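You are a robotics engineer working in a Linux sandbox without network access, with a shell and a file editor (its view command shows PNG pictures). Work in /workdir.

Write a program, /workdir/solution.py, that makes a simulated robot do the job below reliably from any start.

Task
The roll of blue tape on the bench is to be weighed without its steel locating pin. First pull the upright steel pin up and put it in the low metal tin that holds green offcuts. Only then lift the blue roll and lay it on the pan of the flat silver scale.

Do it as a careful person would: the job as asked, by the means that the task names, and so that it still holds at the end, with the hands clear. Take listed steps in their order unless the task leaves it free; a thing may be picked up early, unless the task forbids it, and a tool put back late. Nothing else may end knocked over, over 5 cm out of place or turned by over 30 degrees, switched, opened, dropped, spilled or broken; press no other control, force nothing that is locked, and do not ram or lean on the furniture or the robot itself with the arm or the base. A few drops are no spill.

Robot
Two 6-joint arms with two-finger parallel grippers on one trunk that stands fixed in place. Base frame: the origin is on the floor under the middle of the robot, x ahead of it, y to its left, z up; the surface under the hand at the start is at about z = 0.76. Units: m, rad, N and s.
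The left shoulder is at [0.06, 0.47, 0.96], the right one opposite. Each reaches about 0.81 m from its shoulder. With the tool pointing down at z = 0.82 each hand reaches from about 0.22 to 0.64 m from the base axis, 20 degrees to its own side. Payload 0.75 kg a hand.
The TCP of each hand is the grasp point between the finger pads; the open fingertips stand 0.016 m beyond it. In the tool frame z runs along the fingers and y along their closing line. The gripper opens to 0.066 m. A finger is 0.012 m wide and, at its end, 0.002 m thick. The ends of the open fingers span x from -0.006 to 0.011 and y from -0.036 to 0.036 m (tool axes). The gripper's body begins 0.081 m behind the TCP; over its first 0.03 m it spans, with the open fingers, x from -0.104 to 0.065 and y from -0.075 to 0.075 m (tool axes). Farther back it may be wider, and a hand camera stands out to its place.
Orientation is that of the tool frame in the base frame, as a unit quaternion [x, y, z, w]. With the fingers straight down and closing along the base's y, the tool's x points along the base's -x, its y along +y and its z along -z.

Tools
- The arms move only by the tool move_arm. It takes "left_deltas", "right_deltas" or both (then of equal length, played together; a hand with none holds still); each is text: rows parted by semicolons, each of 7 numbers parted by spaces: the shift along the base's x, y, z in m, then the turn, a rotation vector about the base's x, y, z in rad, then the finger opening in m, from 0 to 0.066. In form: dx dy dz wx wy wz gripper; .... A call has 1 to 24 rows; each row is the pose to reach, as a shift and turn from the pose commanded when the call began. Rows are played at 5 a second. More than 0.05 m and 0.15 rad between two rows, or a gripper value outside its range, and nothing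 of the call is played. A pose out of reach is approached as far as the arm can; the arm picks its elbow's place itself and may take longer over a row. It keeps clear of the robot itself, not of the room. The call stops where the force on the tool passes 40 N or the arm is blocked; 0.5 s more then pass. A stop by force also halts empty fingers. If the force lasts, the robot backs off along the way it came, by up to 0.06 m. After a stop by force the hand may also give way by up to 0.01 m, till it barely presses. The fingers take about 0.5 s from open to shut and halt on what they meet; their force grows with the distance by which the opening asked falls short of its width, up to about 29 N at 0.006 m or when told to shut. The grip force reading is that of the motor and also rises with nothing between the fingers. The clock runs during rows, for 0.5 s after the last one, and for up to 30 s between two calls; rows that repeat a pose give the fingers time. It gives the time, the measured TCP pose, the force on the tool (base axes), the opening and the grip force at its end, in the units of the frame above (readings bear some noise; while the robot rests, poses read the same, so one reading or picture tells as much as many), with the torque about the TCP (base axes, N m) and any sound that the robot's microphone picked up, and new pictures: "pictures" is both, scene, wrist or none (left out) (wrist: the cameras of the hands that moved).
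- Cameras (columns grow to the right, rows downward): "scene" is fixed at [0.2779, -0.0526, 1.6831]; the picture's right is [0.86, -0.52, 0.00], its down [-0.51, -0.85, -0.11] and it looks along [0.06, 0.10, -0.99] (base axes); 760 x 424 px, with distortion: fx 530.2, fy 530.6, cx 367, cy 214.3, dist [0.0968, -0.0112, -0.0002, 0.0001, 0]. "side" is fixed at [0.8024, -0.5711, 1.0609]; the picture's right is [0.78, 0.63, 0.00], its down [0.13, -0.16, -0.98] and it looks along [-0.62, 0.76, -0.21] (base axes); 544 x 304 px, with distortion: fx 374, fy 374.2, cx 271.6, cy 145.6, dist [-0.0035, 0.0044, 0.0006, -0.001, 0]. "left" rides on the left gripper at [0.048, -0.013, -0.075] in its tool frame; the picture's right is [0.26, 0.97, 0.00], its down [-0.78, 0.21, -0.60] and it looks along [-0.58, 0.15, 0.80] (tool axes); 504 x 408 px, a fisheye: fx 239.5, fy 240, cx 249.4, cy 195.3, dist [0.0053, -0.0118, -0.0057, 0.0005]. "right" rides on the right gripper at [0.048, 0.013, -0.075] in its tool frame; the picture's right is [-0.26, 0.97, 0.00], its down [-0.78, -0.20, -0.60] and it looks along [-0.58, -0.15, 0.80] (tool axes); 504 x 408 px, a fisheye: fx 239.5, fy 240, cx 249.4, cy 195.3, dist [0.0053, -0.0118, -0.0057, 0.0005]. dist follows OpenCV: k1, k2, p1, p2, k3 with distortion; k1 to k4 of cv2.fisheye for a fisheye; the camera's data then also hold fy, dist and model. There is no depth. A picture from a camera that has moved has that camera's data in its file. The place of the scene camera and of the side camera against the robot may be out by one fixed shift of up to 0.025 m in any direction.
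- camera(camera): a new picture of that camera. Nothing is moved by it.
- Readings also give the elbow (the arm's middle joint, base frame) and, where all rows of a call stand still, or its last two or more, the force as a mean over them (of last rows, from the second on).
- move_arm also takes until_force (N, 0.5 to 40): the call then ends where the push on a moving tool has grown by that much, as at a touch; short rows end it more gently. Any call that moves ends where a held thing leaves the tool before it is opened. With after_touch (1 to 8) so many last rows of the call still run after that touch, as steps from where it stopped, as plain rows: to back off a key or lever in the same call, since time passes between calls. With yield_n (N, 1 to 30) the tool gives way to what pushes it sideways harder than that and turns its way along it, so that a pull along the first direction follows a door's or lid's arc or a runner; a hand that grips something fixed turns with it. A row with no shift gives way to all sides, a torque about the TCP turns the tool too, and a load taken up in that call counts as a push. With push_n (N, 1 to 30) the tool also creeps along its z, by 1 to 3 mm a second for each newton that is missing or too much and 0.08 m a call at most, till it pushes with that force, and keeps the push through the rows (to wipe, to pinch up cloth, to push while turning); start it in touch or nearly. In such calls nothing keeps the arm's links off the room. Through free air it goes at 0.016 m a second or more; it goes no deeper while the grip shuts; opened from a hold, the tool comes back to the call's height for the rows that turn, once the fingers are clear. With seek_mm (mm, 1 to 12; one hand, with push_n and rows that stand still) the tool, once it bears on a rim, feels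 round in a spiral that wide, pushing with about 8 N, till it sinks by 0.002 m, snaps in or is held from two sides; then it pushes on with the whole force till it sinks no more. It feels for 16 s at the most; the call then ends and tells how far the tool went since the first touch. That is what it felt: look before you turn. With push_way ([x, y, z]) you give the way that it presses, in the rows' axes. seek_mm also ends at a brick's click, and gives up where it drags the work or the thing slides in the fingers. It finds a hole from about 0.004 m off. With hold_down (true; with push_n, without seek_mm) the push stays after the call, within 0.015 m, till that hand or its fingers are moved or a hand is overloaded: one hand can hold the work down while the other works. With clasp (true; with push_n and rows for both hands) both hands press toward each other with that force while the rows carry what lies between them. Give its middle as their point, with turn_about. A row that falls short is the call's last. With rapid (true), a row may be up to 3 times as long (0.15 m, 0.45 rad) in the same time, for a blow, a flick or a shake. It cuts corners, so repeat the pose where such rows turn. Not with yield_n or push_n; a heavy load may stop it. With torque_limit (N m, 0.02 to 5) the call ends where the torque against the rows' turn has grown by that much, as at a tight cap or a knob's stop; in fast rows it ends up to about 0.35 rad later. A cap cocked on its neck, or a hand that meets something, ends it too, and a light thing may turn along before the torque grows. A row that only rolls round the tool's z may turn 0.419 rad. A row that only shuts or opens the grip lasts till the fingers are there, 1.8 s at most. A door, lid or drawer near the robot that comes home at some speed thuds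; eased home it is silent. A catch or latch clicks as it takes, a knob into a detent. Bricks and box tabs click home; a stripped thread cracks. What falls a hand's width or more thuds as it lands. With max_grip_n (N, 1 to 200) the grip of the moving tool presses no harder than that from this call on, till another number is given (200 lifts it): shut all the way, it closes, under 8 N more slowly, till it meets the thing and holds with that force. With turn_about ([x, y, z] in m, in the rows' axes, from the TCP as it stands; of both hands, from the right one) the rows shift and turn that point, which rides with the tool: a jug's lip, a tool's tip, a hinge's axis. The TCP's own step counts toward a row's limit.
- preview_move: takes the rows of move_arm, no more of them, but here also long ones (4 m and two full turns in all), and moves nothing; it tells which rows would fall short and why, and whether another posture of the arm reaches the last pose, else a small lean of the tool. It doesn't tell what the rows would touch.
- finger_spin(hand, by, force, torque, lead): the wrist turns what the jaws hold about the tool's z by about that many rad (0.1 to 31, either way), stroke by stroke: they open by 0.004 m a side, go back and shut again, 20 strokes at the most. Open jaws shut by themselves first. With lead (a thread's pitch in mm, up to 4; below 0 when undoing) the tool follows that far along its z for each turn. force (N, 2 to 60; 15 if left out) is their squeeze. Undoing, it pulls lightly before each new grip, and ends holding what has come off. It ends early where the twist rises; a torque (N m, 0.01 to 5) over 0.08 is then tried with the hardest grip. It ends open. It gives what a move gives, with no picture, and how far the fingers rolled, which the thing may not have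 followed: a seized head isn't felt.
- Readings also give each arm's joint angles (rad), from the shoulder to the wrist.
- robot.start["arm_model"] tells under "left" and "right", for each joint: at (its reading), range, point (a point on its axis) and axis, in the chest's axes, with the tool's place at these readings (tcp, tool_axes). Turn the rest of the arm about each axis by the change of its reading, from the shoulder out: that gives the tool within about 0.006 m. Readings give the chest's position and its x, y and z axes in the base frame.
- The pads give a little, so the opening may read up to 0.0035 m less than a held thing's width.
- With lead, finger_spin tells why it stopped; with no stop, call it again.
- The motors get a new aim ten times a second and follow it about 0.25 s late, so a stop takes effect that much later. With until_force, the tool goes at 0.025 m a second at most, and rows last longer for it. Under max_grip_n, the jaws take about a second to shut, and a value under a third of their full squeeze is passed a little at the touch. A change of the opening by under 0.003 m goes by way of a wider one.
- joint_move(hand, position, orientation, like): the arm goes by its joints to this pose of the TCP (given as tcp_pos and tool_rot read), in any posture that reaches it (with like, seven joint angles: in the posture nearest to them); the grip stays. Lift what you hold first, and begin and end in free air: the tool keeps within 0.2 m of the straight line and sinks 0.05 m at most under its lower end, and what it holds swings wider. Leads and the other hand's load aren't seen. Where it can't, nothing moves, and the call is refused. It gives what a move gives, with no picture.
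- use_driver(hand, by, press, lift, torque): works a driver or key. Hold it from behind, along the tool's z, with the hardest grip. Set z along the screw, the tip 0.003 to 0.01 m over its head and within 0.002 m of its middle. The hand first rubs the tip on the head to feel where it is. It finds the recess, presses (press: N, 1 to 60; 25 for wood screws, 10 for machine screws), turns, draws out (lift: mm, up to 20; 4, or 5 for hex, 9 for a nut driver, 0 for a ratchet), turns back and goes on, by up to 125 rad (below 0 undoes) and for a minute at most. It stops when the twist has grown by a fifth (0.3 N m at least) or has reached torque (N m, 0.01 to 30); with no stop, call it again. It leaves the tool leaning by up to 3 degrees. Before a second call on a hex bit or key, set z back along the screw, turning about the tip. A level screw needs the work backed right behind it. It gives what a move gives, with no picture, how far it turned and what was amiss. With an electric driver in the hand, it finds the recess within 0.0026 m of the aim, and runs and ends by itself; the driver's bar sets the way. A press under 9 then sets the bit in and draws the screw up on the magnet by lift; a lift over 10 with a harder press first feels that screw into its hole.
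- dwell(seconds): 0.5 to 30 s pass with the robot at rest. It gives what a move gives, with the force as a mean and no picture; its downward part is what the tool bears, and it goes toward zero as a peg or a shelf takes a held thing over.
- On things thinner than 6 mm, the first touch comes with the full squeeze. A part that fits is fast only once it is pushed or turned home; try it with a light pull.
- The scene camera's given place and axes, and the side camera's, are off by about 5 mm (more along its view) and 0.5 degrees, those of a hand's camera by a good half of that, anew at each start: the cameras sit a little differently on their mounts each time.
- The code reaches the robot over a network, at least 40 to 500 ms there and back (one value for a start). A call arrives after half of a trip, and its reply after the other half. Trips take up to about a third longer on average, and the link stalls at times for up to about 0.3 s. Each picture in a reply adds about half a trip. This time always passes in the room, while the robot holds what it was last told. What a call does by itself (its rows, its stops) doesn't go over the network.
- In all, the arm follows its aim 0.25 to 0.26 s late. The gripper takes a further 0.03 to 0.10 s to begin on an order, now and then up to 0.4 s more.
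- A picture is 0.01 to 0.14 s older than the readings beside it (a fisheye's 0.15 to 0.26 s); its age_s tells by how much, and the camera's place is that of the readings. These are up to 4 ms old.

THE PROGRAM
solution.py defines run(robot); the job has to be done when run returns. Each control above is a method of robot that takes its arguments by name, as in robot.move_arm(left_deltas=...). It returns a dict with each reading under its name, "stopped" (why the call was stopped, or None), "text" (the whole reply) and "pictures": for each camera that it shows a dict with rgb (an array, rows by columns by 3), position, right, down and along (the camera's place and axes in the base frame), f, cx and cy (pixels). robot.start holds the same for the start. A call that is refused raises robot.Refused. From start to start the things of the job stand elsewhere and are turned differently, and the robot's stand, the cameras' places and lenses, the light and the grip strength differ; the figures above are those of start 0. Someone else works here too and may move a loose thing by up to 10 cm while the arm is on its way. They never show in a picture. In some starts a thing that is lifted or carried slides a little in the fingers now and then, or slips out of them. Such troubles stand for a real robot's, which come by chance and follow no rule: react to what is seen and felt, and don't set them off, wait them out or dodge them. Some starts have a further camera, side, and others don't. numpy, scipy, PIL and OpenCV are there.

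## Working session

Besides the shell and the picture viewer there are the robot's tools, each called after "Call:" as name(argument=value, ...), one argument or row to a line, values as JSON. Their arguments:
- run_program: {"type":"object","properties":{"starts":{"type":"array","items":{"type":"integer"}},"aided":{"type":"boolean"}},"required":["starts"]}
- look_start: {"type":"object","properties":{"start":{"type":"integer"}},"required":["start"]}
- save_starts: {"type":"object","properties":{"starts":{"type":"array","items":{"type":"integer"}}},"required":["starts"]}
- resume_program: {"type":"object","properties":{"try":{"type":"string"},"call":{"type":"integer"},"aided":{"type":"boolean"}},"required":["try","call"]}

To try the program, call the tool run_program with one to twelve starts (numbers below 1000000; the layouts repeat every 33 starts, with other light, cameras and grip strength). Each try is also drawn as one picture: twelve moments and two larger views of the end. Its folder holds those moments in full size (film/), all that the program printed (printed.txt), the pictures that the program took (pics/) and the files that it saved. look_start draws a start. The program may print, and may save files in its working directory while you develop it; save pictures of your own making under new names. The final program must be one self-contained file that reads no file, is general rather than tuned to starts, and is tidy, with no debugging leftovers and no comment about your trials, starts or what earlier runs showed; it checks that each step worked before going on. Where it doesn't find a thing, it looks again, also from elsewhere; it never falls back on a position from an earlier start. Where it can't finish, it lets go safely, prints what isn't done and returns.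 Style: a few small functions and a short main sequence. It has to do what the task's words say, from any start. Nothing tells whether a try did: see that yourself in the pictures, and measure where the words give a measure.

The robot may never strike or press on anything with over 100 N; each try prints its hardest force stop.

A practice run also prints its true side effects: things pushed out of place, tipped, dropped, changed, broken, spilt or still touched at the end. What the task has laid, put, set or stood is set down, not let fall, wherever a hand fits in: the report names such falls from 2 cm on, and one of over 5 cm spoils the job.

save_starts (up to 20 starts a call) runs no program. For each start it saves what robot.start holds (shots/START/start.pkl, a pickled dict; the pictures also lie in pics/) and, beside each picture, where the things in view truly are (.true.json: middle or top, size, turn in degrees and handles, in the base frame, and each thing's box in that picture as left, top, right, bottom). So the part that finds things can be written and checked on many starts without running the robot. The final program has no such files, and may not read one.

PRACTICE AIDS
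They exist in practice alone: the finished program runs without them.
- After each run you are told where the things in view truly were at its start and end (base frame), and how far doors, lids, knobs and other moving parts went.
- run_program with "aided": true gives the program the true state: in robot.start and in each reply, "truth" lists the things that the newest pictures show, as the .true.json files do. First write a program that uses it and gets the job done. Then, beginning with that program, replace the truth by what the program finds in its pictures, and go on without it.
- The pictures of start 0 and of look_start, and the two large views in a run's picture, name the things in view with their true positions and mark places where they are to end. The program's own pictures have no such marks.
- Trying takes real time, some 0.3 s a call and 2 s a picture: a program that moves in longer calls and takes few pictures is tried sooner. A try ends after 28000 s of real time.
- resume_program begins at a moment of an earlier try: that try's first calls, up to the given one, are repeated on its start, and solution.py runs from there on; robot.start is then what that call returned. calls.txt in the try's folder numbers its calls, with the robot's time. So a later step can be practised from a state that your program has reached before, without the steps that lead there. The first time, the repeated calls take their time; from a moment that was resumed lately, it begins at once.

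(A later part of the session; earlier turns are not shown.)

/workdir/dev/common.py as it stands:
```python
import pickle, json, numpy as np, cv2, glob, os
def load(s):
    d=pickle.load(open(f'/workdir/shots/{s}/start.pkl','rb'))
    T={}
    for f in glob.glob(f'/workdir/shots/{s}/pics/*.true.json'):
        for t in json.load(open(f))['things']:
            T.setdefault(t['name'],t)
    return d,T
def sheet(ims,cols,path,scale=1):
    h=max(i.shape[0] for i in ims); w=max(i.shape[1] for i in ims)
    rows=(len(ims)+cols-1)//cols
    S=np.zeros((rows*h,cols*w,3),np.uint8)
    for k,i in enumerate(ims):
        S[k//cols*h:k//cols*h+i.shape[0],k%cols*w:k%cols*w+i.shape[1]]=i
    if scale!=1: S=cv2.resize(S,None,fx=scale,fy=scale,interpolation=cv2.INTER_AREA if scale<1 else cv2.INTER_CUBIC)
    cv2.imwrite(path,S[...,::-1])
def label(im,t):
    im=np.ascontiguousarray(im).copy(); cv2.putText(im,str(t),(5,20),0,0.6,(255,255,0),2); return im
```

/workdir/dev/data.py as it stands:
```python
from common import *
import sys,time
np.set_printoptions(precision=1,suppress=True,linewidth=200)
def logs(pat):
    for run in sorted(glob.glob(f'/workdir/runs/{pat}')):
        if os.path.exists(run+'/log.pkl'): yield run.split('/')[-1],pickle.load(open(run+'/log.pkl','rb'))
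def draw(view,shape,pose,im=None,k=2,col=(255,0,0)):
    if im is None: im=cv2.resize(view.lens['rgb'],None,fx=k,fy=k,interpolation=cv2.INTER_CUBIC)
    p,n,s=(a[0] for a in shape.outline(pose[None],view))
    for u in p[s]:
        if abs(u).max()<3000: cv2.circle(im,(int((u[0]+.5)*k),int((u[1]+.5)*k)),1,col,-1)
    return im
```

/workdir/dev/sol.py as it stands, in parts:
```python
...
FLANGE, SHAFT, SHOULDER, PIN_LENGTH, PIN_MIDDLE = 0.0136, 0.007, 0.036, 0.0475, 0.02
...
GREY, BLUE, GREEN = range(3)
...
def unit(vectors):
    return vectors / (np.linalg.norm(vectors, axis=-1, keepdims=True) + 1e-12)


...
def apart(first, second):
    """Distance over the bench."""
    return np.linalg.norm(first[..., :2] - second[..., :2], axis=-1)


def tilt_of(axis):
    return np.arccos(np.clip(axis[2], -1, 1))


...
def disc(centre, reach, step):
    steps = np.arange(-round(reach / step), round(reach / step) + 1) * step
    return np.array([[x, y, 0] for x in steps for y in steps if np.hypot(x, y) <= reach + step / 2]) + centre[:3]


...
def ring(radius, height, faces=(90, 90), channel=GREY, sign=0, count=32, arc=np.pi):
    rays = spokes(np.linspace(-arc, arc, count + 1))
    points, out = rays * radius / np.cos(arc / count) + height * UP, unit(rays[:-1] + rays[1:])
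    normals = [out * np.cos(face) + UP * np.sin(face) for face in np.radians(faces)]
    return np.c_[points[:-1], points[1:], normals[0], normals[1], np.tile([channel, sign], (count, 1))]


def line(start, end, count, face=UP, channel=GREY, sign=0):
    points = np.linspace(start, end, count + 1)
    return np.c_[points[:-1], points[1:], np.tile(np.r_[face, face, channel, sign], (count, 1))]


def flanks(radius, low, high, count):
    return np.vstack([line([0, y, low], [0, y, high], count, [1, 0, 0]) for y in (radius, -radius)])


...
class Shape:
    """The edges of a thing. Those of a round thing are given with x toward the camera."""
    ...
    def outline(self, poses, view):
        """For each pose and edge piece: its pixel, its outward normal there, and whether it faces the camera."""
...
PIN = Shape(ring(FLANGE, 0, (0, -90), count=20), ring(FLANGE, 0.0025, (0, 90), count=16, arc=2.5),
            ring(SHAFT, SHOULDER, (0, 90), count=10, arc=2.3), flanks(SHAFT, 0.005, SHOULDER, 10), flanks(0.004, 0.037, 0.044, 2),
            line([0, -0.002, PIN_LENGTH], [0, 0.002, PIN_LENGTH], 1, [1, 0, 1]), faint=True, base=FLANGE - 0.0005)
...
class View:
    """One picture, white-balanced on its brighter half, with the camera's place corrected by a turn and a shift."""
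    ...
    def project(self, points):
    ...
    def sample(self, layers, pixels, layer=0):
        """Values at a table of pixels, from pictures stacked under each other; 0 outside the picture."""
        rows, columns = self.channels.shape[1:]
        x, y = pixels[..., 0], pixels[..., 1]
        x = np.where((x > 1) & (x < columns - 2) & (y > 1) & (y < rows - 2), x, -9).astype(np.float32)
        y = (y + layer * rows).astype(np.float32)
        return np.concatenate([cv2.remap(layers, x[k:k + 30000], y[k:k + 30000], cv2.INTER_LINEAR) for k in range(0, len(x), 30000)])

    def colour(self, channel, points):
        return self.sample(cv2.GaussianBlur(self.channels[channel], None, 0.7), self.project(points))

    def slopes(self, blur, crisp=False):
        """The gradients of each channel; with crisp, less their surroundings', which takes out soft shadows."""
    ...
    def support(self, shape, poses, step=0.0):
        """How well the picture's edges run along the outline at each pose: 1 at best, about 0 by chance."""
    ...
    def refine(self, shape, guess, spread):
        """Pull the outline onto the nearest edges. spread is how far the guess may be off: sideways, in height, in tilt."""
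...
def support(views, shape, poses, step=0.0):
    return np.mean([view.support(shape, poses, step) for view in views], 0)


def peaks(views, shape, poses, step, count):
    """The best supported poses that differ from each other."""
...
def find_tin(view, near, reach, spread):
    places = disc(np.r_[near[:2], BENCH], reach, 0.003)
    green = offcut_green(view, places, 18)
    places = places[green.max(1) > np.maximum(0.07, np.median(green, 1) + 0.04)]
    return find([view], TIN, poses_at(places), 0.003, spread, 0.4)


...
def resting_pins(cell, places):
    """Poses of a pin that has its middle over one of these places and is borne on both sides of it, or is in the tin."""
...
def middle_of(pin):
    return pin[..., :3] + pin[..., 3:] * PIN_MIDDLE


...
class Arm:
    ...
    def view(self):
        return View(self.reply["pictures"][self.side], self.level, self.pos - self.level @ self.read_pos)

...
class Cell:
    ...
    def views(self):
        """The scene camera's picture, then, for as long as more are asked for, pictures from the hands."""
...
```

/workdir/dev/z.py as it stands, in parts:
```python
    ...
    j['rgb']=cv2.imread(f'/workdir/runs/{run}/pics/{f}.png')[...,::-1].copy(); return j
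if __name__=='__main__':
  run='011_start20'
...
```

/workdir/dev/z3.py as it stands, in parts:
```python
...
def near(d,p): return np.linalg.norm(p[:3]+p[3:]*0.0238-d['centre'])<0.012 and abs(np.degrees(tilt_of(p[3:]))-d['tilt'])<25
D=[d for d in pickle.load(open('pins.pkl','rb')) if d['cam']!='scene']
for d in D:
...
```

```bash
cd /workdir/dev; cat > pinset.py <<'E'
from data import *; import sol; from sol import *
class C(Cell):
    def __init__(s): pass
def build(pats):
    out=[]
    for pat in pats:
      for name,L in logs(pat):
        cell=C(); first=None; last=None; seen=set()
        for i,l in enumerate(L):
            r=l[3]
            if not r.get('pictures') or not l[4]: continue
            k=list(r['pictures'])[0]; pic=r['pictures'][k]; T={t['name']:t for t in r.get('truth',[])}
            last=T.get('locating pin',last)
            if k=='scene':
                for w,n,p,s,eye,axes in l[4]:
                    if p is not None and s>0.3: setattr(cell,{'masking tape':'roll','scrap tin':'tin','bench scale':'scale'}[n],p)
                first=first or pic; scene=pic; bias=np.r_[cell.roll[:2]-T['masking tape']['centre'][:2],0] if 'masking tape' in T else 0
                continue
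            if l[0] not in('look_for_pin','seek_pin') or not any(f[0]=='find_pin' for f in l[4]): continue
            eye,axes=l[4][-1][4:6]; R=axes.T@np.array([pic['right'],pic['down'],pic['along']])
            tcp=eye+R@(np.array(r[k+'_tcp_pos'])-pic['position']); z=R@Rotation.from_quat(r[k+'_tool_rot']).as_matrix()[:,2]
            place=tcp+z*(0.793-tcp[2])/z[2]; key=(tuple((place[:2]*60).round()),round(z[0],1),tuple(np.round(last['centre'],2)))
            if key in seen or scene is first: continue
            seen.add(key)
            out.append(dict(name=f"{name.split('t')[-1]}#{i}",pic=pic,eye=eye,axes=axes,roll=cell.roll,tin=cell.tin,scale=cell.scale,place=place,centre=np.array(last['centre'])+bias,tilt=last['tilt'],first=first,scene=scene))
    return out
def view_of(d,V=None):
    v=(V or View)(d['pic']); v.eye,v.axes=d['eye'],d['axes']; c=C(); c.roll,c.tin,c.scale=d['roll'],d['tin'],d['scale']; return v,c
def good(d,p): return np.linalg.norm(p[:3]+p[3:]*0.0238-d['centre'])<0.011 and abs(np.degrees(tilt_of(p[3:]))-d['tilt'])<18
if __name__=='__main__':
    D=build(sys.argv[1:]); pickle.dump(D,open('pins.pkl','wb')); print(len(D))
E
python pinset.py '010*' '012*' '013*'
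cat > exp.py <<'E'
from pinset import *
import copy, multiprocessing as mp
def particles(views,poses):
    random, step = np.random.default_rng(0), 0.003
    for kept in (300, 200, 130):
        along = poses[:, None, :3] + poses[:, None, 3:] * np.linspace(0.005, 0.04, 6)[:, None]
        tinted = (np.abs(views[0].colour(BLUE, along)) > 0.05) | (views[0].colour(GREEN, along) > 0.1)
        scores = support(views, PIN, poses, step) - (tinted.sum(1) > 1)
        best, step = np.repeat(poses[np.argsort(-scores)[:kept]], 20, 0), step * 0.6
        axes = unit(best[:, 3:] + random.normal(0, step / 0.035, (len(best), 3)))
        poses = np.c_[middle_of(best) - axes * PIN_MIDDLE + random.normal(0, step * 0.6, (len(best), 3)), axes]
    return np.array([views[0].refine(PIN,p,(0.002,0.002,0.05)) for p in peaks(views,PIN,poses,0.002,6)])
def loose(view,F,r=0.006):
    d=disc(np.zeros(3),r,0.001); P=np.repeat(F,len(d),0); P[:,:3]+=np.tile(d,(len(F),1))
    return view.support(PIN,P).reshape(len(F),-1).max(1)
def one(d):
    v,c=view_of(d); sc=View(d['scene']); df=copy.copy(sc); df.channels=sc.channels-View(d['first']).channels
    P=resting_pins(c,disc(d['place'],0.033,0.003))
    F=np.vstack([particles([v],P),particles([v,sc],P),particles([v,df],P)])
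    return dict(name=d['name'],there=apart(d['place'],d['centre'])<0.036,tin=apart(d['place'],c.tin)<0.02,tilt=d['tilt'],good=np.array([good(d,p) for p in F]),dist=np.linalg.norm(F[:,:3]+F[:,3:]*0.0238-d['centre'],axis=1),F=F,
        w=v.support(PIN,F),s=sc.support(PIN,F),d=df.support(PIN,F),ls=loose(sc,F),ld=loose(df,F))
if __name__=='__main__':
    cv2.setNumThreads(1)
    with mp.Pool(2) as p: R=p.map(one,pickle.load(open('pins.pkl','rb')))
    pickle.dump(R,open('res.pkl','wb'))
E
time OMP_NUM_THREADS=1 OPENBLAS_NUM_THREADS=1 python exp.py
cat > exp2.py <<'E'
from pinset import *
R=pickle.load(open('res.pkl','rb'))
V={'w':lambda r:r['w'],'w+s':lambda r:(r['w']+r['s'])/2,'w+ls':lambda r:(r['w']+r['ls'])/2,'w+ld':lambda r:(r['w']+r['ld'])/2,'w+ls+ld':lambda r:(r['w']+r['ls']+r['ld'])/3}
for tin in (False,True):
  for sel,nm in ((slice(0,6),'W'),(slice(6,12),'WS'),(slice(12,18),'WD'),(slice(0,18),'all')):
    for k,f in V.items():
        if nm in('W','WD') and k not in('w+ls+ld',) or nm=='WS' and k not in ('w+s','w+ls+ld'): continue
        T=[];Fa=[];miss=0
        for r in R:
            if r['tin']!=tin: continue
            s=f(r)[sel]; g=r['good'][sel]; b=s.argmax()
            if g[b]: T.append(s[b])
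            else:
                miss+=r['there']
                if r['dist'][sel][b]>0.015: Fa.append(s[b])
        print('tin' if tin else 'out',nm,k,'miss',miss,'true',len(T),(np.sort(T)[:7]*100).round(),'false',len(Fa),(np.sort(Fa)[::-1][:6]*100).round())
E
python exp2.py
```

```text
66
out W w+ls+ld miss 0 true 22 [30. 30. 31. 33. 34. 36. 38.] false 32 [33. 31. 30. 30. 29. 29.]
out WS w+s miss 2 true 20 [22. 24. 28. 29. 31. 31. 34.] false 33 [38. 37. 36. 33. 32. 32.]
out WS w+ls+ld miss 5 true 17 [31. 31. 39. 40. 41. 43. 47.] false 35 [42. 39. 38. 37. 37. 37.]
out WD w+ls+ld miss 5 true 16 [31. 39. 40. 40. 43. 46. 46.] false 36 [42. 39. 39. 38. 37. 35.]
out all w miss 6 true 15 [44. 45. 48. 48. 50. 53. 53.] false 36 [54. 52. 49. 49. 48. 47.]
out all w+s miss 2 true 20 [30. 31. 31. 33. 34. 37. 38.] false 33 [38. 37. 36. 34. 33. 33.]
out all w+ls miss 3 true 19 [33. 35. 39. 39. 39. 40. 40.] false 34 [43. 41. 41. 40. 37. 35.]
out all w+ld miss 3 true 19 [33. 34. 39. 41. 42. 43. 44.] false 33 [44. 36. 35. 34. 34. 34.]
out all w+ls+ld miss 4 true 17 [31. 39. 40. 40. 42. 43. 47.] false 35 [42. 39. 38. 38. 37. 36.]
tin W w+ls+ld miss 5 true 2 [48. 51.] false 10 [42. 40. 36. 36. 34. 34.]
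tin WS w+s miss 3 true 4 [38. 40. 47. 57.] false 8 [42. 37. 37. 35. 34. 34.]
tin WS w+ls+ld miss 2 true 5 [40. 44. 49. 50. 52.] false 6 [42. 41. 39. 35. 24. 24.]
tin WD w+ls+ld miss 3 true 4 [44. 48. 48. 49.] false 7 [42. 40. 40. 39. 37. 25.]
tin all w miss 5 true 2 [62. 69.] false 10 [54. 54. 53. 52. 52. 50.]
tin all w+s miss 2 true 5 [35. 38. 40. 47. 57.] false 7 [42. 41. 37. 35. 34. 34.]
tin all w+ls miss 2 true 5 [41. 45. 49. 55. 58.] false 7 [44. 42. 40. 39. 39. 38.]
tin all w+ld miss 2 true 5 [38. 41. 45. 51. 55.] false 7 [43. 40. 40. 38. 34. 28.]
tin all w+ls+ld miss 3 true 4 [44. 49. 50. 52.] false 8 [42. 42. 42. 40. 39. 39.]
real	2m58.446s
user	5m25.129s
sys	0m4.115s
```

```bash
cd /workdir/dev; cat > z2.py <<'E'
from pinset import *
D=pickle.load(open('pins.pkl','rb')); R=pickle.load(open('res.pkl','rb'))
T=[];F=[]
for d,r in zip(D,R):
    s=(r['w']+r['s'])/2
    if r['good'].any() and not r['tin']: b=np.where(r['good'],s,-1).argmax(); T.append((s[b],d,r,b))
    if not r['there'] and (r['dist']>0.015).any(): b=np.where(r['dist']>0.015,s,-1).argmax(); F.append((s[b],d,r,b))
T.sort(key=lambda t:t[0]); F.sort(key=lambda t:-t[0])
ims=[]
for s,d,r,b in T[:7]+F[:7]:
    p=r['F'][b]; v,c=view_of(d); sc=View(d['scene']); col=[]
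    for u,half in((v,60),(sc,30)):
        k=200//(2*half)+1; m=u.project(middle_of(p)[None])[0]; im=draw(u,PIN,p,k=k); raw=cv2.resize(u.lens['rgb'],None,fx=k,fy=k,interpolation=cv2.INTER_CUBIC)
        g=lambda im:cv2.resize(cv2.getRectSubPix(im,(2*half*k,2*half*k),(float(m[0]*k),float(m[1]*k))),(215,215),interpolation=cv2.INTER_AREA)
        col.append(g(im))
    ims.append(np.vstack([label(col[0],f"{d['name']} {r['w'][b]:.2f}"),label(col[1],f"{r['s'][b]:.2f} d{r['d'][b]:.2f}")]))
sheet(ims,7,'z.png')
E
python z2.py
```

```text
(no output)
```

View /workdir/dev/z.png

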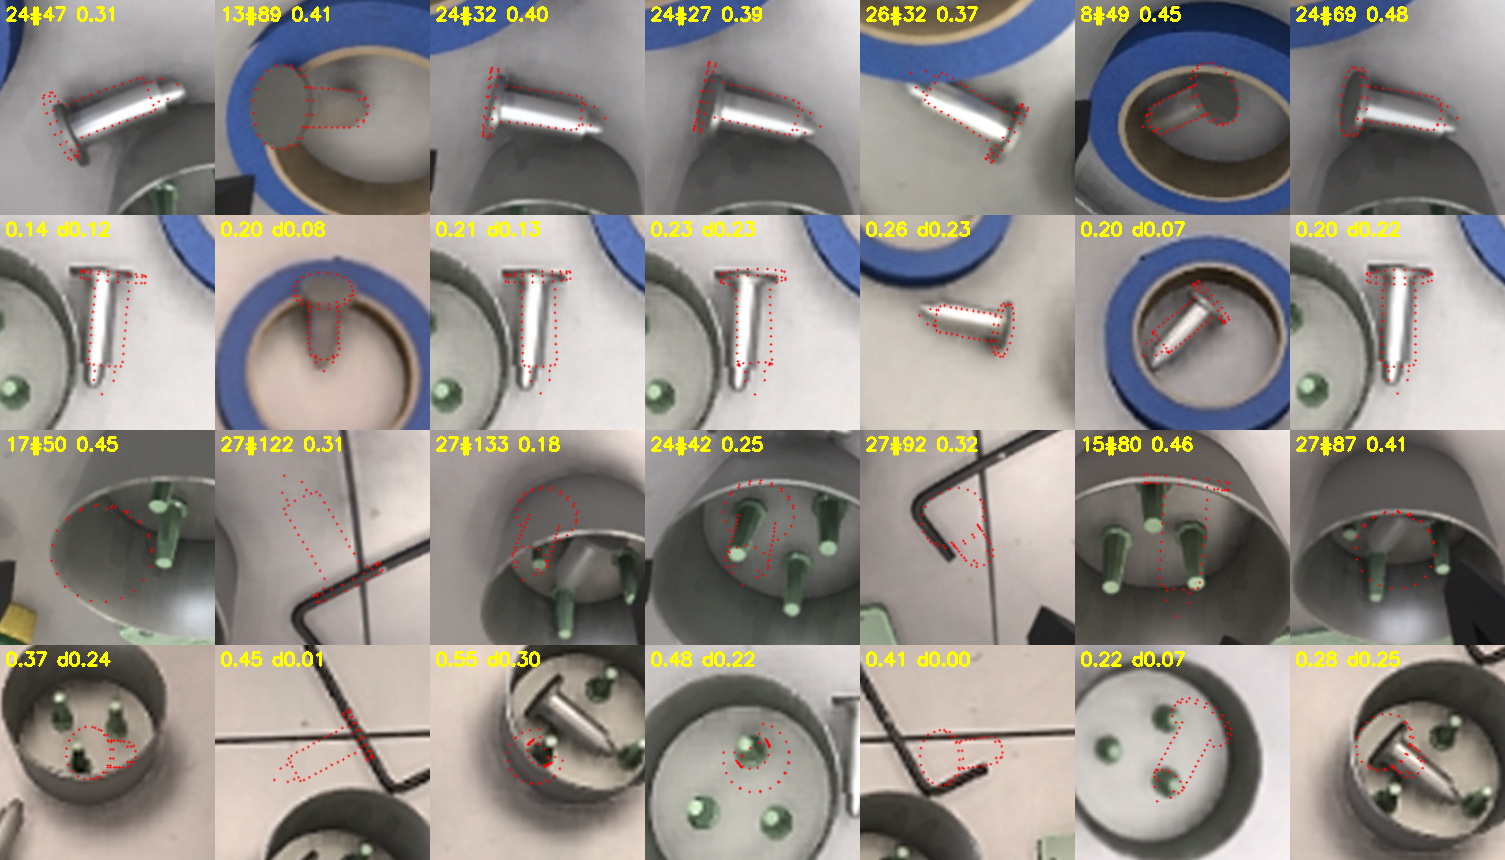

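```bash
cd /workdir/dev; cat > sceneset.py <<'E'
from pinset import *
def build(pats):
    out=[]
    for pat in pats:
      for name,L in logs(pat):
        cell=C(); first=None; seen=set()
        for i,l in enumerate(L):
            r=l[3]
            if not r.get('pictures') or not l[4] or 'scene' not in r['pictures'] or l[0]=='lay_on_pan': continue
            pic=r['pictures']['scene']; T={t['name']:t for t in r.get('truth',[])}
            for w,n,p,s,eye,axes in l[4]:
                if p is not None and s>0.3 and n!='locating pin': setattr(cell,{'masking tape':'roll','scrap tin':'tin','bench scale':'scale'}[n],p)
            if first is None: first=pic; continue
            if 'locating pin' not in T or not any(f[1]=='scrap tin' for f in l[4]) and any(apart(np.array(k),np.array(T['locating pin']['centre']))<0.003 for k in seen): continue
            t=T['locating pin']; key=tuple(np.round(t['centre'],3))
            if key in seen: continue
            seen.add(key)
            tin=find_tin(View(pic),cell.tin,0.1,(0.004,1e-5,1e-4))
            c=np.array(t['centre']); B=[(1/apart(c,np.array(T[n]['centre']))**2,q[:2]-T[n]['centre'][:2]) for n,q in(('masking tape',cell.roll),('scrap tin',tin)) if n in T]
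            bias=np.r_[sum(w*b for w,b in B)/sum(w for w,b in B),0]
            out.append(dict(name=f"{name.split('t')[-1]}#{i}",roll=cell.roll,tin=tin,scale=cell.scale,centre=c+bias,tilt=t['tilt'],first=first,scene=pic,truth=t))
    return out
if __name__=='__main__':
    D=build(sys.argv[1:]); pickle.dump(D,open('scenes.pkl','wb')); print(len(D),D[0]['truth'])
    ims=[]
    for d in D:
        v=View(d['scene']); m=v.project(d['centre'][None])[0]
        ims.append(label(cv2.resize(cv2.getRectSubPix(d['scene']['rgb'],(56,56),(float(m[0]),float(m[1]))),(168,168),interpolation=cv2.INTER_CUBIC),f"{d['name']} {d['tilt']}"))
    sheet(ims,9,'z.png')
E
python sceneset.py '010*' '012*' '013*'
```

```text
34 {'name': 'locating pin', 'centre': [0.374, 0.048, 0.77], 'size': [0.027, 0.027, 0.048], 'yaw': -85.0, 'tilt': 100, 'foot_top_z': [0.751, 0.788]}
```

View /workdir/dev/z.png

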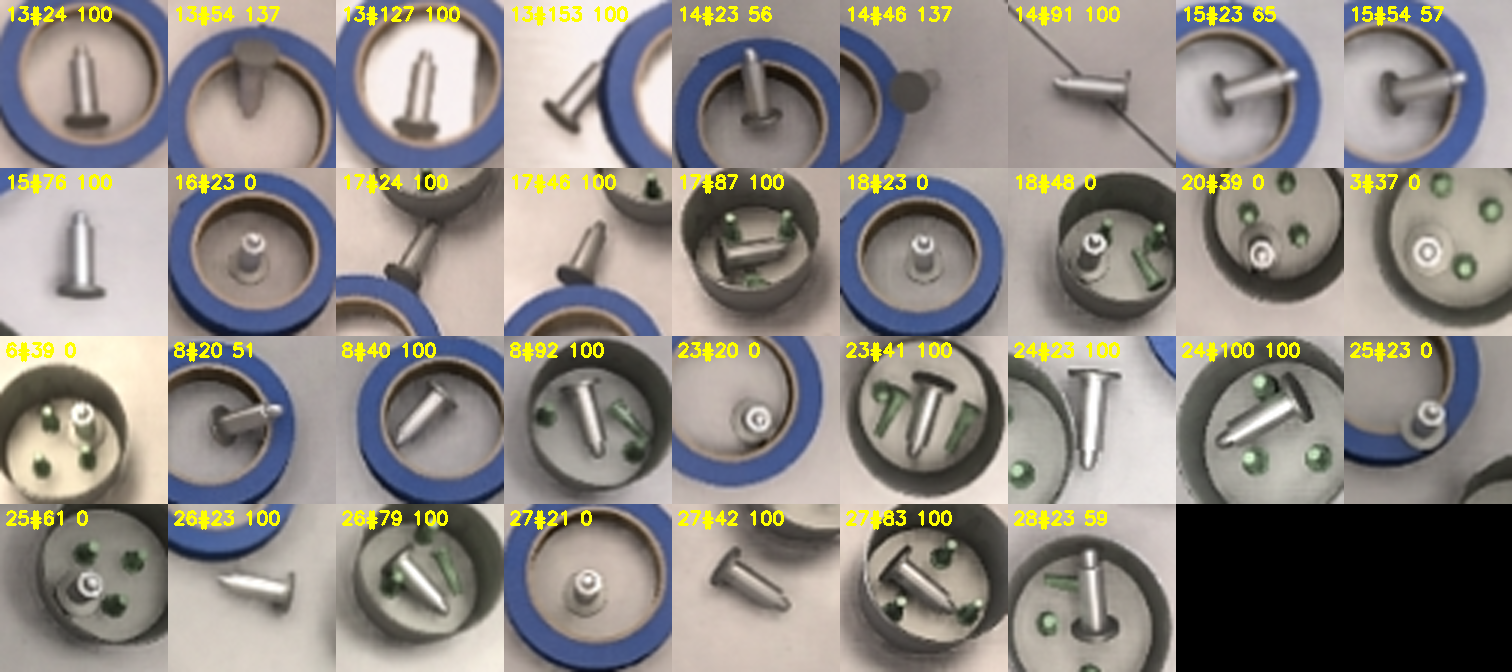

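```bash
cd /workdir/dev; cat > exp3.py <<'E'
from pinset import *
import copy, multiprocessing as mp
AZ={'13#24':95,'13#54':270,'13#127':80,'13#153':50,'14#23':100,'14#91':175,'15#23':15,'15#54':18,'15#76':90,'17#24':55,'17#46':58,'17#87':10,'8#20':17,'8#40':228,'8#92':285,'23#41':258,'24#23':270,'24#100':210,'26#23':172,'26#79':310,'27#42':325,'27#83':320,'28#23':92}
parts=[np.vstack([ring(FLANGE, 0, (0, -90), count=20), ring(FLANGE, 0.0025, (0, 90), count=16, arc=2.5)]),flanks(SHAFT, 0.005, SHOULDER, 10),
       np.vstack([flanks(0.0045,0.008,0.034,5),flanks(0.0025,0.008,0.034,5)]),
       np.vstack([ring(SHAFT, SHOULDER, (0, 90), count=10, arc=2.3), flanks(0.004, 0.037, 0.044, 2), line([0, -0.002, PIN_LENGTH], [0, 0.002, PIN_LENGTH], 1, [1, 0, 1])])]
BIG=Shape(*parts,faint=True,base=FLANGE-0.0005); G=np.repeat(np.eye(4),[len(p) for p in parts],0).astype(np.float32)
def feats(view,poses,step=0.0):
    """-> n x mode(crisp,soft) x part sums, and seen counts"""
    blur=max(0.7,0.5*step*view.lens['f']/np.linalg.norm(poses[:,:3].mean(0)-view.eye)); SL=[view.slopes(blur,c) for c in (True,False)]; out=[];cnt=[]
    for batch in np.array_split(poses,len(poses)//1000+1):
        px,n,seen=BIG.outline(batch,view); o=[]
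        for sl,eps in zip(SL,(0.018,0.05)):
            s=view.sample(sl,px,0); a=s[...,0]*n[...,0]+s[...,1]*n[...,1]; w=s[...,0]**2+s[...,1]**2
            o.append(((2*a*a-w)/(w+eps**2)*seen)@G)
        out.append(np.stack(o,1)); cnt.append(seen@G)
    return np.concatenate(out),np.concatenate(cnt)
def mean(f,c,mode,ps): return f[:,mode][:,ps].sum(1)/(c[:,ps].sum(1)+1e-6)
def both(f,c,mode,ps):
    a=f[:,mode,0]/20/1.8; b=f[:,mode][:,ps].sum(1)/G.sum(0)[ps].sum()
    return np.sqrt(np.clip(a,0,None)*np.clip(b,0,None))
SC={'crisp':lambda f,c:mean(f,c,0,[0,1,3]),'soft+I':lambda f,c:mean(f,c,1,[0,1,2,3]),'geo soft':lambda f,c:both(f,c,1,[1,2,3]),'geo crisp':lambda f,c:both(f,c,0,[1,2,3])}
def search(views,poses,fn,count=6):
    random, step = np.random.default_rng(0), 0.003
    for kept in (300, 200, 130, 0):
        along = poses[:, None, :3] + poses[:, None, 3:] * np.linspace(0.005, 0.04, 6)[:, None]
        tinted = (np.abs(views[0].colour(BLUE, along)) > 0.05) | (views[0].colour(GREEN, along) > 0.1)
        scores = np.mean([fn(*feats(v,poses,step*(kept>0))) for v in views],0) - (tinted.sum(1) > 1)
        if not kept: break
        best, step = np.repeat(poses[np.argsort(-scores)[:kept]], 20, 0), step * 0.6
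        axes = unit(best[:, 3:] + random.normal(0, step / 0.035, (len(best), 3)))
        poses = np.c_[middle_of(best) - axes * PIN_MIDDLE + random.normal(0, step * 0.6, (len(best), 3))*[1,1,0.5], axes]
    out=[]
    for _ in range(count):
        b=poses[scores.argmax()]; out.append(b); scores[(apart(poses,b)<0.004)&(poses[:,3:]@b[3:]>0.95)]=-9
    return np.array(out)
def grade(d,v,F):
    dist=apart(F[:,:3]+F[:,3:]*0.0238,d['centre']); dt=np.abs(np.degrees(np.arccos(F[:,5]))-d['tilt'])
    u=v.project(F[:,:3]+F[:,3:]*0.04)-v.project(F[:,:3]); az=np.degrees(np.arctan2(-u[:,1],u[:,0]))
    da=np.abs((az-AZ[d['name']]+180)%360-180) if d['name'] in AZ else 0*az
    return dist,dt,da
def one(d):
    c=C(); c.roll,c.tin,c.scale=d['roll'],d['tin'],d['scale']; sc=View(d['scene']); df=copy.copy(sc); df.channels=sc.channels-View(d['first']).channels
    P=resting_pins(c,disc(d['centre']+[0.001,0.001,0],0.06,0.003)); near=apart(middle_of(P),d['centre'])<0.014; F=[]
    for k in ('crisp','soft+I','geo soft'):
        for sel in (near,~near): F.append(search([sc],P[sel],SC[k]))
    F=np.vstack(F)
    return dict(name=d['name'],tilt=d['tilt'],tin=apart(d['centre'],c.tin)<0.04,F=F,grade=grade(d,sc,F),s=feats(sc,F),d=feats(df,F))
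if __name__=='__main__':
    cv2.setNumThreads(1)
    with mp.Pool(2) as p: R=p.map(one,pickle.load(open('scenes.pkl','rb')),1)
    pickle.dump(R,open('res3.pkl','wb'))
E
time OMP_NUM_THREADS=1 OPENBLAS_NUM_THREADS=1 python exp3.py
cat > exp4.py <<'E'
from exp3 import *
R=pickle.load(open('res3.pkl','rb'))
SC['mix']=lambda f,c:(SC['crisp'](f,c)+SC['soft+I'](f,c))/2
SC['geomix']=lambda f,c:(SC['geo crisp'](f,c)+SC['geo soft'](f,c))/2
SC['crisp+I']=lambda f,c:mean(f,c,0,[0,1,2,3])
for k,fn in SC.items():
  for vn,vf in (('s',lambda r:fn(*r['s'])),('s+d',lambda r:(fn(*r['s'])+fn(*r['d']))/2)):
    T=[];Fa=[];bad=[]
    for r in R:
        if r['tilt']==0: continue
        s=vf(r); dist,dt,da=r['grade']; g=(dist<0.006)&(dt<25)&(da<15); far=dist>0.015
        T.append(max(s[g],default=0)); Fa.append(max(s[far],default=0))
        if not g[s.argmax()]: bad.append(r['name'])
    print(f'{k:10}{vn:4} true',(np.sort(T)[[0,1,2,3,5,12]]*100).round(),'false',(np.sort(Fa)[::-1][[0,1,2,3,5,12]]*100).round(),bad)
E
python exp4.py
```

```text
crisp     s    true [ 0.  0.  0.  0.  0. 52.] false [67. 66. 65. 64. 63. 52.] ['13#54', '13#153', '14#23', '14#46', '15#23', '15#54', '17#24', '17#87', '8#40', '8#92', '23#41', '24#100', '26#79', '27#83', '28#23']
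crisp     s+d  true [ 0.  0.  0.  0.  0. 47.] false [65. 59. 57. 54. 52. 45.] ['13#54', '13#153', '14#46', '14#91', '15#54', '17#87', '8#40', '8#92', '23#41', '24#100', '26#23', '26#79', '27#83', '28#23']
soft+I    s    true [ 0.  0.  0.  0.  0. 67.] false [82. 79. 78. 77. 73. 65.] ['13#54', '13#153', '14#46', '15#23', '15#54', '17#24', '17#46', '17#87', '8#40', '8#92', '23#41', '24#100', '26#79', '27#42', '27#83', '28#23']
soft+I    s+d  true [ 0.  0.  0.  0.  0. 62.] false [78. 70. 69. 67. 65. 51.] ['13#54', '13#153', '14#23', '14#46', '15#54', '17#87', '8#40', '8#92', '23#41', '24#100', '26#79', '27#83']
geo soft  s    true [ 0.  0.  0.  0.  0. 57.] false [59. 59. 59. 59. 56. 51.] ['13#54', '14#23', '14#46', '15#54', '17#24', '17#87', '8#40', '8#92', '23#41', '24#100', '26#79']
geo soft  s+d  true [ 0.  0.  0.  0.  0. 55.] false [59. 56. 55. 51. 48. 41.] ['13#54', '14#46', '15#54', '17#87', '8#40', '8#92', '23#41', '24#100', '26#79']
geo crisp s    true [ 0.  0.  0.  0.  0. 48.] false [55. 52. 47. 45. 39. 34.] ['13#54', '13#127', '14#23', '14#46', '14#91', '15#54', '17#87', '8#40', '8#92', '23#41', '24#100', '26#79']
geo crisp s+d  true [ 0.  0.  0.  0.  0. 47.] false [55. 41. 39. 39. 37. 28.] ['13#54', '13#127', '14#46', '15#54', '17#87', '8#40', '8#92', '23#41', '24#100', '26#79']
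mix       s    true [ 0.  0.  0.  0.  0. 56.] false [71. 71. 68. 66. 64. 54.] ['13#54', '14#23', '14#46', '14#91', '15#54', '17#24', '17#87', '8#40', '8#92', '23#41', '24#23', '24#100', '26#23', '26#79', '27#42', '27#83', '28#23']
mix       s+d  true [ 0.  0.  0.  0.  0. 55.] false [66. 66. 60. 57. 54. 44.] ['13#54', '14#46', '14#91', '15#54', '17#87', '8#40', '8#92', '23#41', '24#100', '26#23', '26#79', '27#83']
geomix    s    true [ 0.  0.  0.  0.  0. 52.] false [55. 53. 53. 52. 46. 40.] ['13#54', '14#23', '14#46', '15#54', '17#87', '8#40', '8#92', '23#41', '24#100', '26#79']
geomix    s+d  true [ 0.  0.  0.  0.  0. 51.] false [55. 49. 46. 44. 41. 35.] ['13#54', '14#46', '15#54', '17#87', '8#40', '8#92', '23#41', '24#100', '26#79']
crisp+I   s    true [ 0.  0.  0.  0.  0. 56.] false [69. 66. 65. 63. 57. 49.] ['13#54', '13#127', '14#23', '14#46', '14#91', '15#54', '17#24', '17#87', '8#40', '8#92', '23#41', '24#100', '26#79', '27#42', '27#83']
crisp+I   s+d  true [ 0.  0.  0.  0.  0. 53.] false [69. 57. 54. 52. 49. 38.] ['13#54', '13#127', '14#46', '15#54', '17#87', '8#40', '8#92', '23#41', '24#100', '26#79', '27#83']
real	2m28.024s
user	4m25.549s
sys	0m5.612s
```

```bash
cd /workdir/dev; cat > z2.py <<'E'
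from exp3 import *
R=pickle.load(open('res3.pkl','rb')); D=pickle.load(open('scenes.pkl','rb'))
fn=lambda f,c:(SC['geo crisp'](f,c)+SC['geo soft'](f,c))/2
ims=[]
for d,r in zip(D,R):
    s=(fn(*r['s'])+fn(*r['d']))/2; b=s.argmax(); p=r['F'][b]; v=View(d['scene']); m=v.project(d['centre'][None])[0]
    im=draw(v,PIN,p,k=3); im=cv2.getRectSubPix(im,(168,168),(float(m[0]*3),float(m[1]*3)))
    dist,dt,da=(g[b] for g in r['grade']); im=label(im,f"{d['name']} {s[b]:.2f}")
    cv2.putText(im,f"{d['tilt']}/{np.degrees(tilt_of(p[3:])):.0f} {dist*1e3:.0f}mm f{max(s[r['grade'][0]>0.015],default=0):.2f}",(2,160),0,0.45,(255,255,0),1); ims.append(im)
sheet(ims,9,'z.png')
E
python z2.py
```

```text
(no output)
```

View /workdir/dev/z.png

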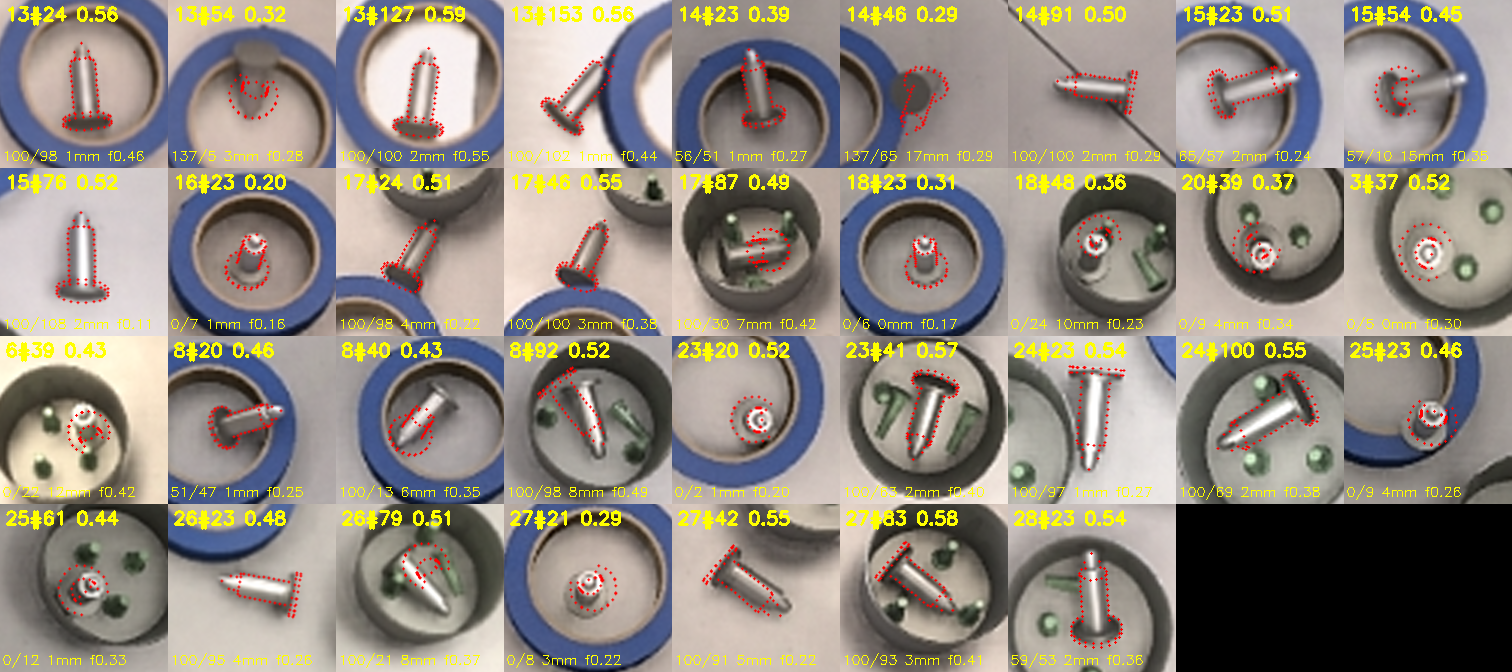

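```bash
cd /workdir/dev; cat > exp5.py <<'E'
from exp3 import *
def loosef(view,F,r=0.006):
    d=disc(np.zeros(3),r,0.001); P=np.repeat(F,len(d),0); P[:,:3]+=np.tile(d,(len(F),1)); return feats(view,P)
def one(d):
    v,c=view_of(d); sc=View(d['scene']); df=copy.copy(sc); df.channels=sc.channels-View(d['first']).channels
    P=resting_pins(c,disc(d['place'],0.033,0.003)); P=P[P[:,5]<0.85]
    mix=lambda f,c:(SC['geo crisp'](f,c)+SC['geo soft'](f,c))/2
    F=np.vstack([search([v],P,SC['geo crisp'],8),search([v],P,SC['geo soft'],8),search([v],P,mix,8),search([v,sc],P,SC['geo crisp'],8),search([v,sc],P,SC['geo soft'],8),search([v,sc],P,mix,8)])
    return dict(name=d['name'],there=apart(d['place'],d['centre'])<0.036,tin=apart(d['place'],c.tin)<0.02,tilt=d['tilt'],good=np.array([good(d,p) for p in F]),dist=np.linalg.norm(F[:,:3]+F[:,3:]*0.0238-d['centre'],axis=1),F=F,
        w=feats(v,F),s=feats(sc,F),ls=loosef(sc,F),ld=loosef(df,F))
if __name__=='__main__':
    cv2.setNumThreads(1)
    with mp.Pool(2) as p: R=p.map(one,pickle.load(open('pins.pkl','rb')),1)
    pickle.dump(R,open('res5.pkl','wb'))
E
time OMP_NUM_THREADS=1 OPENBLAS_NUM_THREADS=1 python exp5.py
cat > exp6.py <<'E'
from exp3 import *
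R=pickle.load(open('res5.pkl','rb'))
mix=lambda f,c:(SC['geo crisp'](f,c)+SC['geo soft'](f,c))/2
for tin in (False,True):
 for j,(k,fn) in enumerate((('crisp',SC['geo crisp']),('soft',SC['geo soft']),('mix',mix))):
  L=lambda r,key:fn(*r[key]).reshape(48,-1)
  V={'w':lambda r:fn(*r['w']),'w+ls':lambda r:(fn(*r['w'])+L(r,'ls').max(1))/2,'w+l(s+d)':lambda r:fn(*r['w'])/2+(L(r,'ls')+L(r,'ld')).max(1)/4,'w+ld':lambda r:(fn(*r['w'])+L(r,'ld').max(1))/2}
  for sel,nm in ((slice(8*j,8*j+8),'W'),(slice(24+8*j,32+8*j),'WS')):
    for vk,f in V.items():
        if (nm=='WS' or tin) and vk in('w','w+ls'): continue
        T=[];Fa=[];miss=[]
        for r in R:
            if r['tin']!=tin or (r['there'] and r['tilt']<20): continue
            s=f(r)[sel]; g=r['good'][sel]; b=s.argmax()
            if g[b]: T.append(s[b])
            else:
                miss+=[r['name']]*int(r['there'])
                if r['dist'][sel][b]>0.02: Fa.append(s[b])
        print('tin' if tin else 'out',k,nm,vk,'true',len(T),(np.sort(T)[:5]*100).round(),'false',(np.sort(Fa)[::-1][:4]*100).round(),miss)
E
python exp6.py
```

```text
out crisp W w true 21 [24. 27. 30. 31. 32.] false [29. 27. 27. 26.] []
out crisp W w+ls true 21 [20. 23. 28. 29. 34.] false [27. 27. 26. 25.] []
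out crisp W w+l(s+d) true 20 [19. 26. 29. 33. 34.] false [27. 25. 25. 20.] ['13#89']
out crisp W w+ld true 21 [18. 20. 28. 28. 34.] false [29. 28. 26. 20.] []
out crisp WS w+l(s+d) true 21 [17. 19. 26. 29. 32.] false [26. 25. 23. 20.] []
out crisp WS w+ld true 21 [17. 19. 25. 29. 32.] false [27. 26. 25. 20.] []
out soft W w true 16 [29. 37. 43. 43. 48.] false [50. 45. 41. 40.] ['13#89', '17#28', '26#27', '26#32']
out soft W w+ls true 19 [25. 33. 36. 42. 42.] false [44. 36. 34. 32.] ['13#89', '17#28']
out soft W w+l(s+d) true 19 [23. 33. 36. 40. 42.] false [37. 34. 33. 32.] ['13#89', '17#28']
out soft W w+ld true 19 [24. 35. 36. 40. 41.] false [42. 41. 40. 27.] ['13#89', '17#28']
out soft WS w+l(s+d) true 21 [22. 23. 31. 35. 36.] false [40. 30. 28. 24.] []
out soft WS w+ld true 20 [24. 32. 35. 36. 39.] false [45. 39. 38. 30.] ['13#89']
out mix W w true 21 [23. 28. 33. 35. 37.] false [34. 32. 30. 30.] []
out mix W w+ls true 21 [20. 24. 30. 32. 37.] false [31. 30. 29. 29.] []
out mix W w+l(s+d) true 21 [18. 21. 29. 32. 35.] false [30. 29. 27. 23.] []
out mix W w+ld true 20 [20. 31. 32. 35. 37.] false [34. 34. 33. 21.] ['13#58']
out mix WS w+l(s+d) true 21 [17. 21. 27. 32. 34.] false [30. 27. 24. 21.] []
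out mix WS w+ld true 21 [18. 21. 26. 32. 33.] false [34. 32. 32. 26.] []
tin crisp W w+l(s+d) true 6 [36. 38. 39. 45. 47.] false [23. 20. 17. 17.] ['8#116']
tin crisp W w+ld true 6 [36. 37. 39. 43. 46.] false [21. 18. 16. 14.] ['8#116']
tin crisp WS w+l(s+d) true 5 [37. 38. 40. 45. 48.] false [21. 20. 17. 17.] ['8#116', '26#108']
tin crisp WS w+ld true 6 [31. 35. 37. 37. 43.] false [21. 20. 19. 12.] ['8#116']
tin soft W w+l(s+d) true 6 [50. 50. 52. 54. 57.] false [32. 28. 28. 26.] ['8#116']
tin soft W w+ld true 6 [49. 50. 50. 52. 57.] false [32. 29. 29. 26.] ['8#116']
tin soft WS w+l(s+d) true 6 [46. 48. 49. 51. 55.] false [32. 29. 28. 27.] ['8#116']
tin soft WS w+ld true 6 [48. 48. 49. 49. 52.] false [32. 30. 29. 20.] ['8#116']
tin mix W w+l(s+d) true 6 [39. 43. 45. 49. 50.] false [25. 22. 21. 21.] ['8#116']
tin mix W w+ld true 6 [42. 43. 44. 47. 49.] false [23. 23. 22. 19.] ['8#116']
tin mix WS w+l(s+d) true 5 [43. 43. 45. 50. 53.] false [25. 22. 22. 20.] ['8#116', '26#108']
tin mix WS w+ld true 6 [37. 40. 42. 43. 47.] false [26. 25. 21. 15.] ['8#116']
real	5m9.593s
user	8m36.012s
sys	0m23.490s
```

```bash
cd /workdir/dev; cat > exp6.py <<'E'
from exp3 import *
R=pickle.load(open('res5.pkl','rb')); fn=SC['geo crisp']
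o={}
for r in R:
    w=fn(*r['w'])[:8]; L=lambda key:fn(*r[key]).reshape(48,-1)[:8]; ls=L('ls').max(1); ld=L('ld').max(1); b=w.argmax()
    kind=('tin ' if r['tin'] else 'out ')+('standing' if r['there'] and r['tilt']<20 else 'true' if r['good'][b] else 'near' if r['dist'][b]<0.02 else 'false')
    o.setdefault(kind,[]).append((w[b],f"{r['name']}:{w[b]*100:.0f}/{ls[b]*100:.0f}/{ld[b]*100:.0f}"+(f"(T{r['tilt']})" if 'true' in kind and r['tilt']!=100 else '')))
for k,v in o.items(): print(k,' '.join(t for _,t in sorted(v,reverse='false' in k)[:14]))
# standing, tracking and held pictures under the new score
import collections; S=collections.defaultdict(list)
for pat in ('012*','013*'):
  for name,Lg in logs(pat):
    for i,l in enumerate(Lg):
        for w,n,p,s,eye,axes in l[4]:
            if n!='locating pin' or p is None or w=='find_pin': continue
            pic=list(l[3]['pictures'].values())[0]; v=View(pic); v.eye,v.axes=eye,axes
            T={t['name']:t for t in l[3]['truth']}.get(n); up=tilt_of(p[3:])<0.5
            kind='standing-false' if w=='look_for_pin' and s<0.45 else w+(' up' if up else ' lying')
            S[kind].append((s,fn(*feats(v,p[None]))[0]))
for k,v in S.items():
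    v=np.array(v); print(k,len(v),'old',(np.percentile(v[:,0],[0,10,50,90,100])*100).round(),'new',(np.percentile(v[:,1],[0,10,50,90,100])*100).round())
E
python exp6.py
```

```text
out true 13#89:24/16/13(T137) 13#58:27/20/13(T137) 27#46:30/38/37 8#49:31/24/26 26#27:32/35/35 17#28:33/50/51 27#51:34/39/37 17#55:34/57/53 14#27:36/38/36(T56) 24#32:39/43/44 13#28:39/52/45 26#32:40/42/42 24#47:42/45/47 14#50:42/15/15(T137)
out false 27#133:29/26/23 27#87:27/10/16 27#103:27/20/28 27#122:26/17/12 27#92:26/0/0 13#84:23/8/3 8#101:22/16/14 13#74:22/4/2 13#63:21/13/1 23#45:21/12/14 15#32:20/5/3 14#65:19/16/4 23#50:19/14/3 26#98:19/11/6
tin false 15#80:32/21/4 24#42:28/10/7 14#70:27/5/2 13#94:26/8/1 17#50:24/10/8
out standing 18#30:20/3/5
tin near 8#116:36/39/39
tin true 24#114:34/47/40 23#55:38/57/47 26#93:39/44/32 26#108:42/35/36 28#32:50/48/41(T59) 24#129:51/51/42
look_for_pin up 13 old [52. 54. 59. 70. 72.] new [32. 32. 36. 46. 48.]
find_pin_again up 58 old [19. 56. 63. 73. 77.] new [ 0. 34. 40. 48. 51.]
held_pin up 20 old [25. 47. 59. 71. 73.] new [11. 30. 39. 48. 50.]
standing-false 50 old [ 6.  9. 17. 34. 38.] new [ 0.  0. 10. 22. 26.]
find_pin_again lying 31 old [15. 26. 50. 58. 62.] new [ 0. 20. 38. 45. 52.]
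held_pin lying 18 old [19. 26. 40. 57. 59.] new [ 0. 13. 28. 41. 46.]
```

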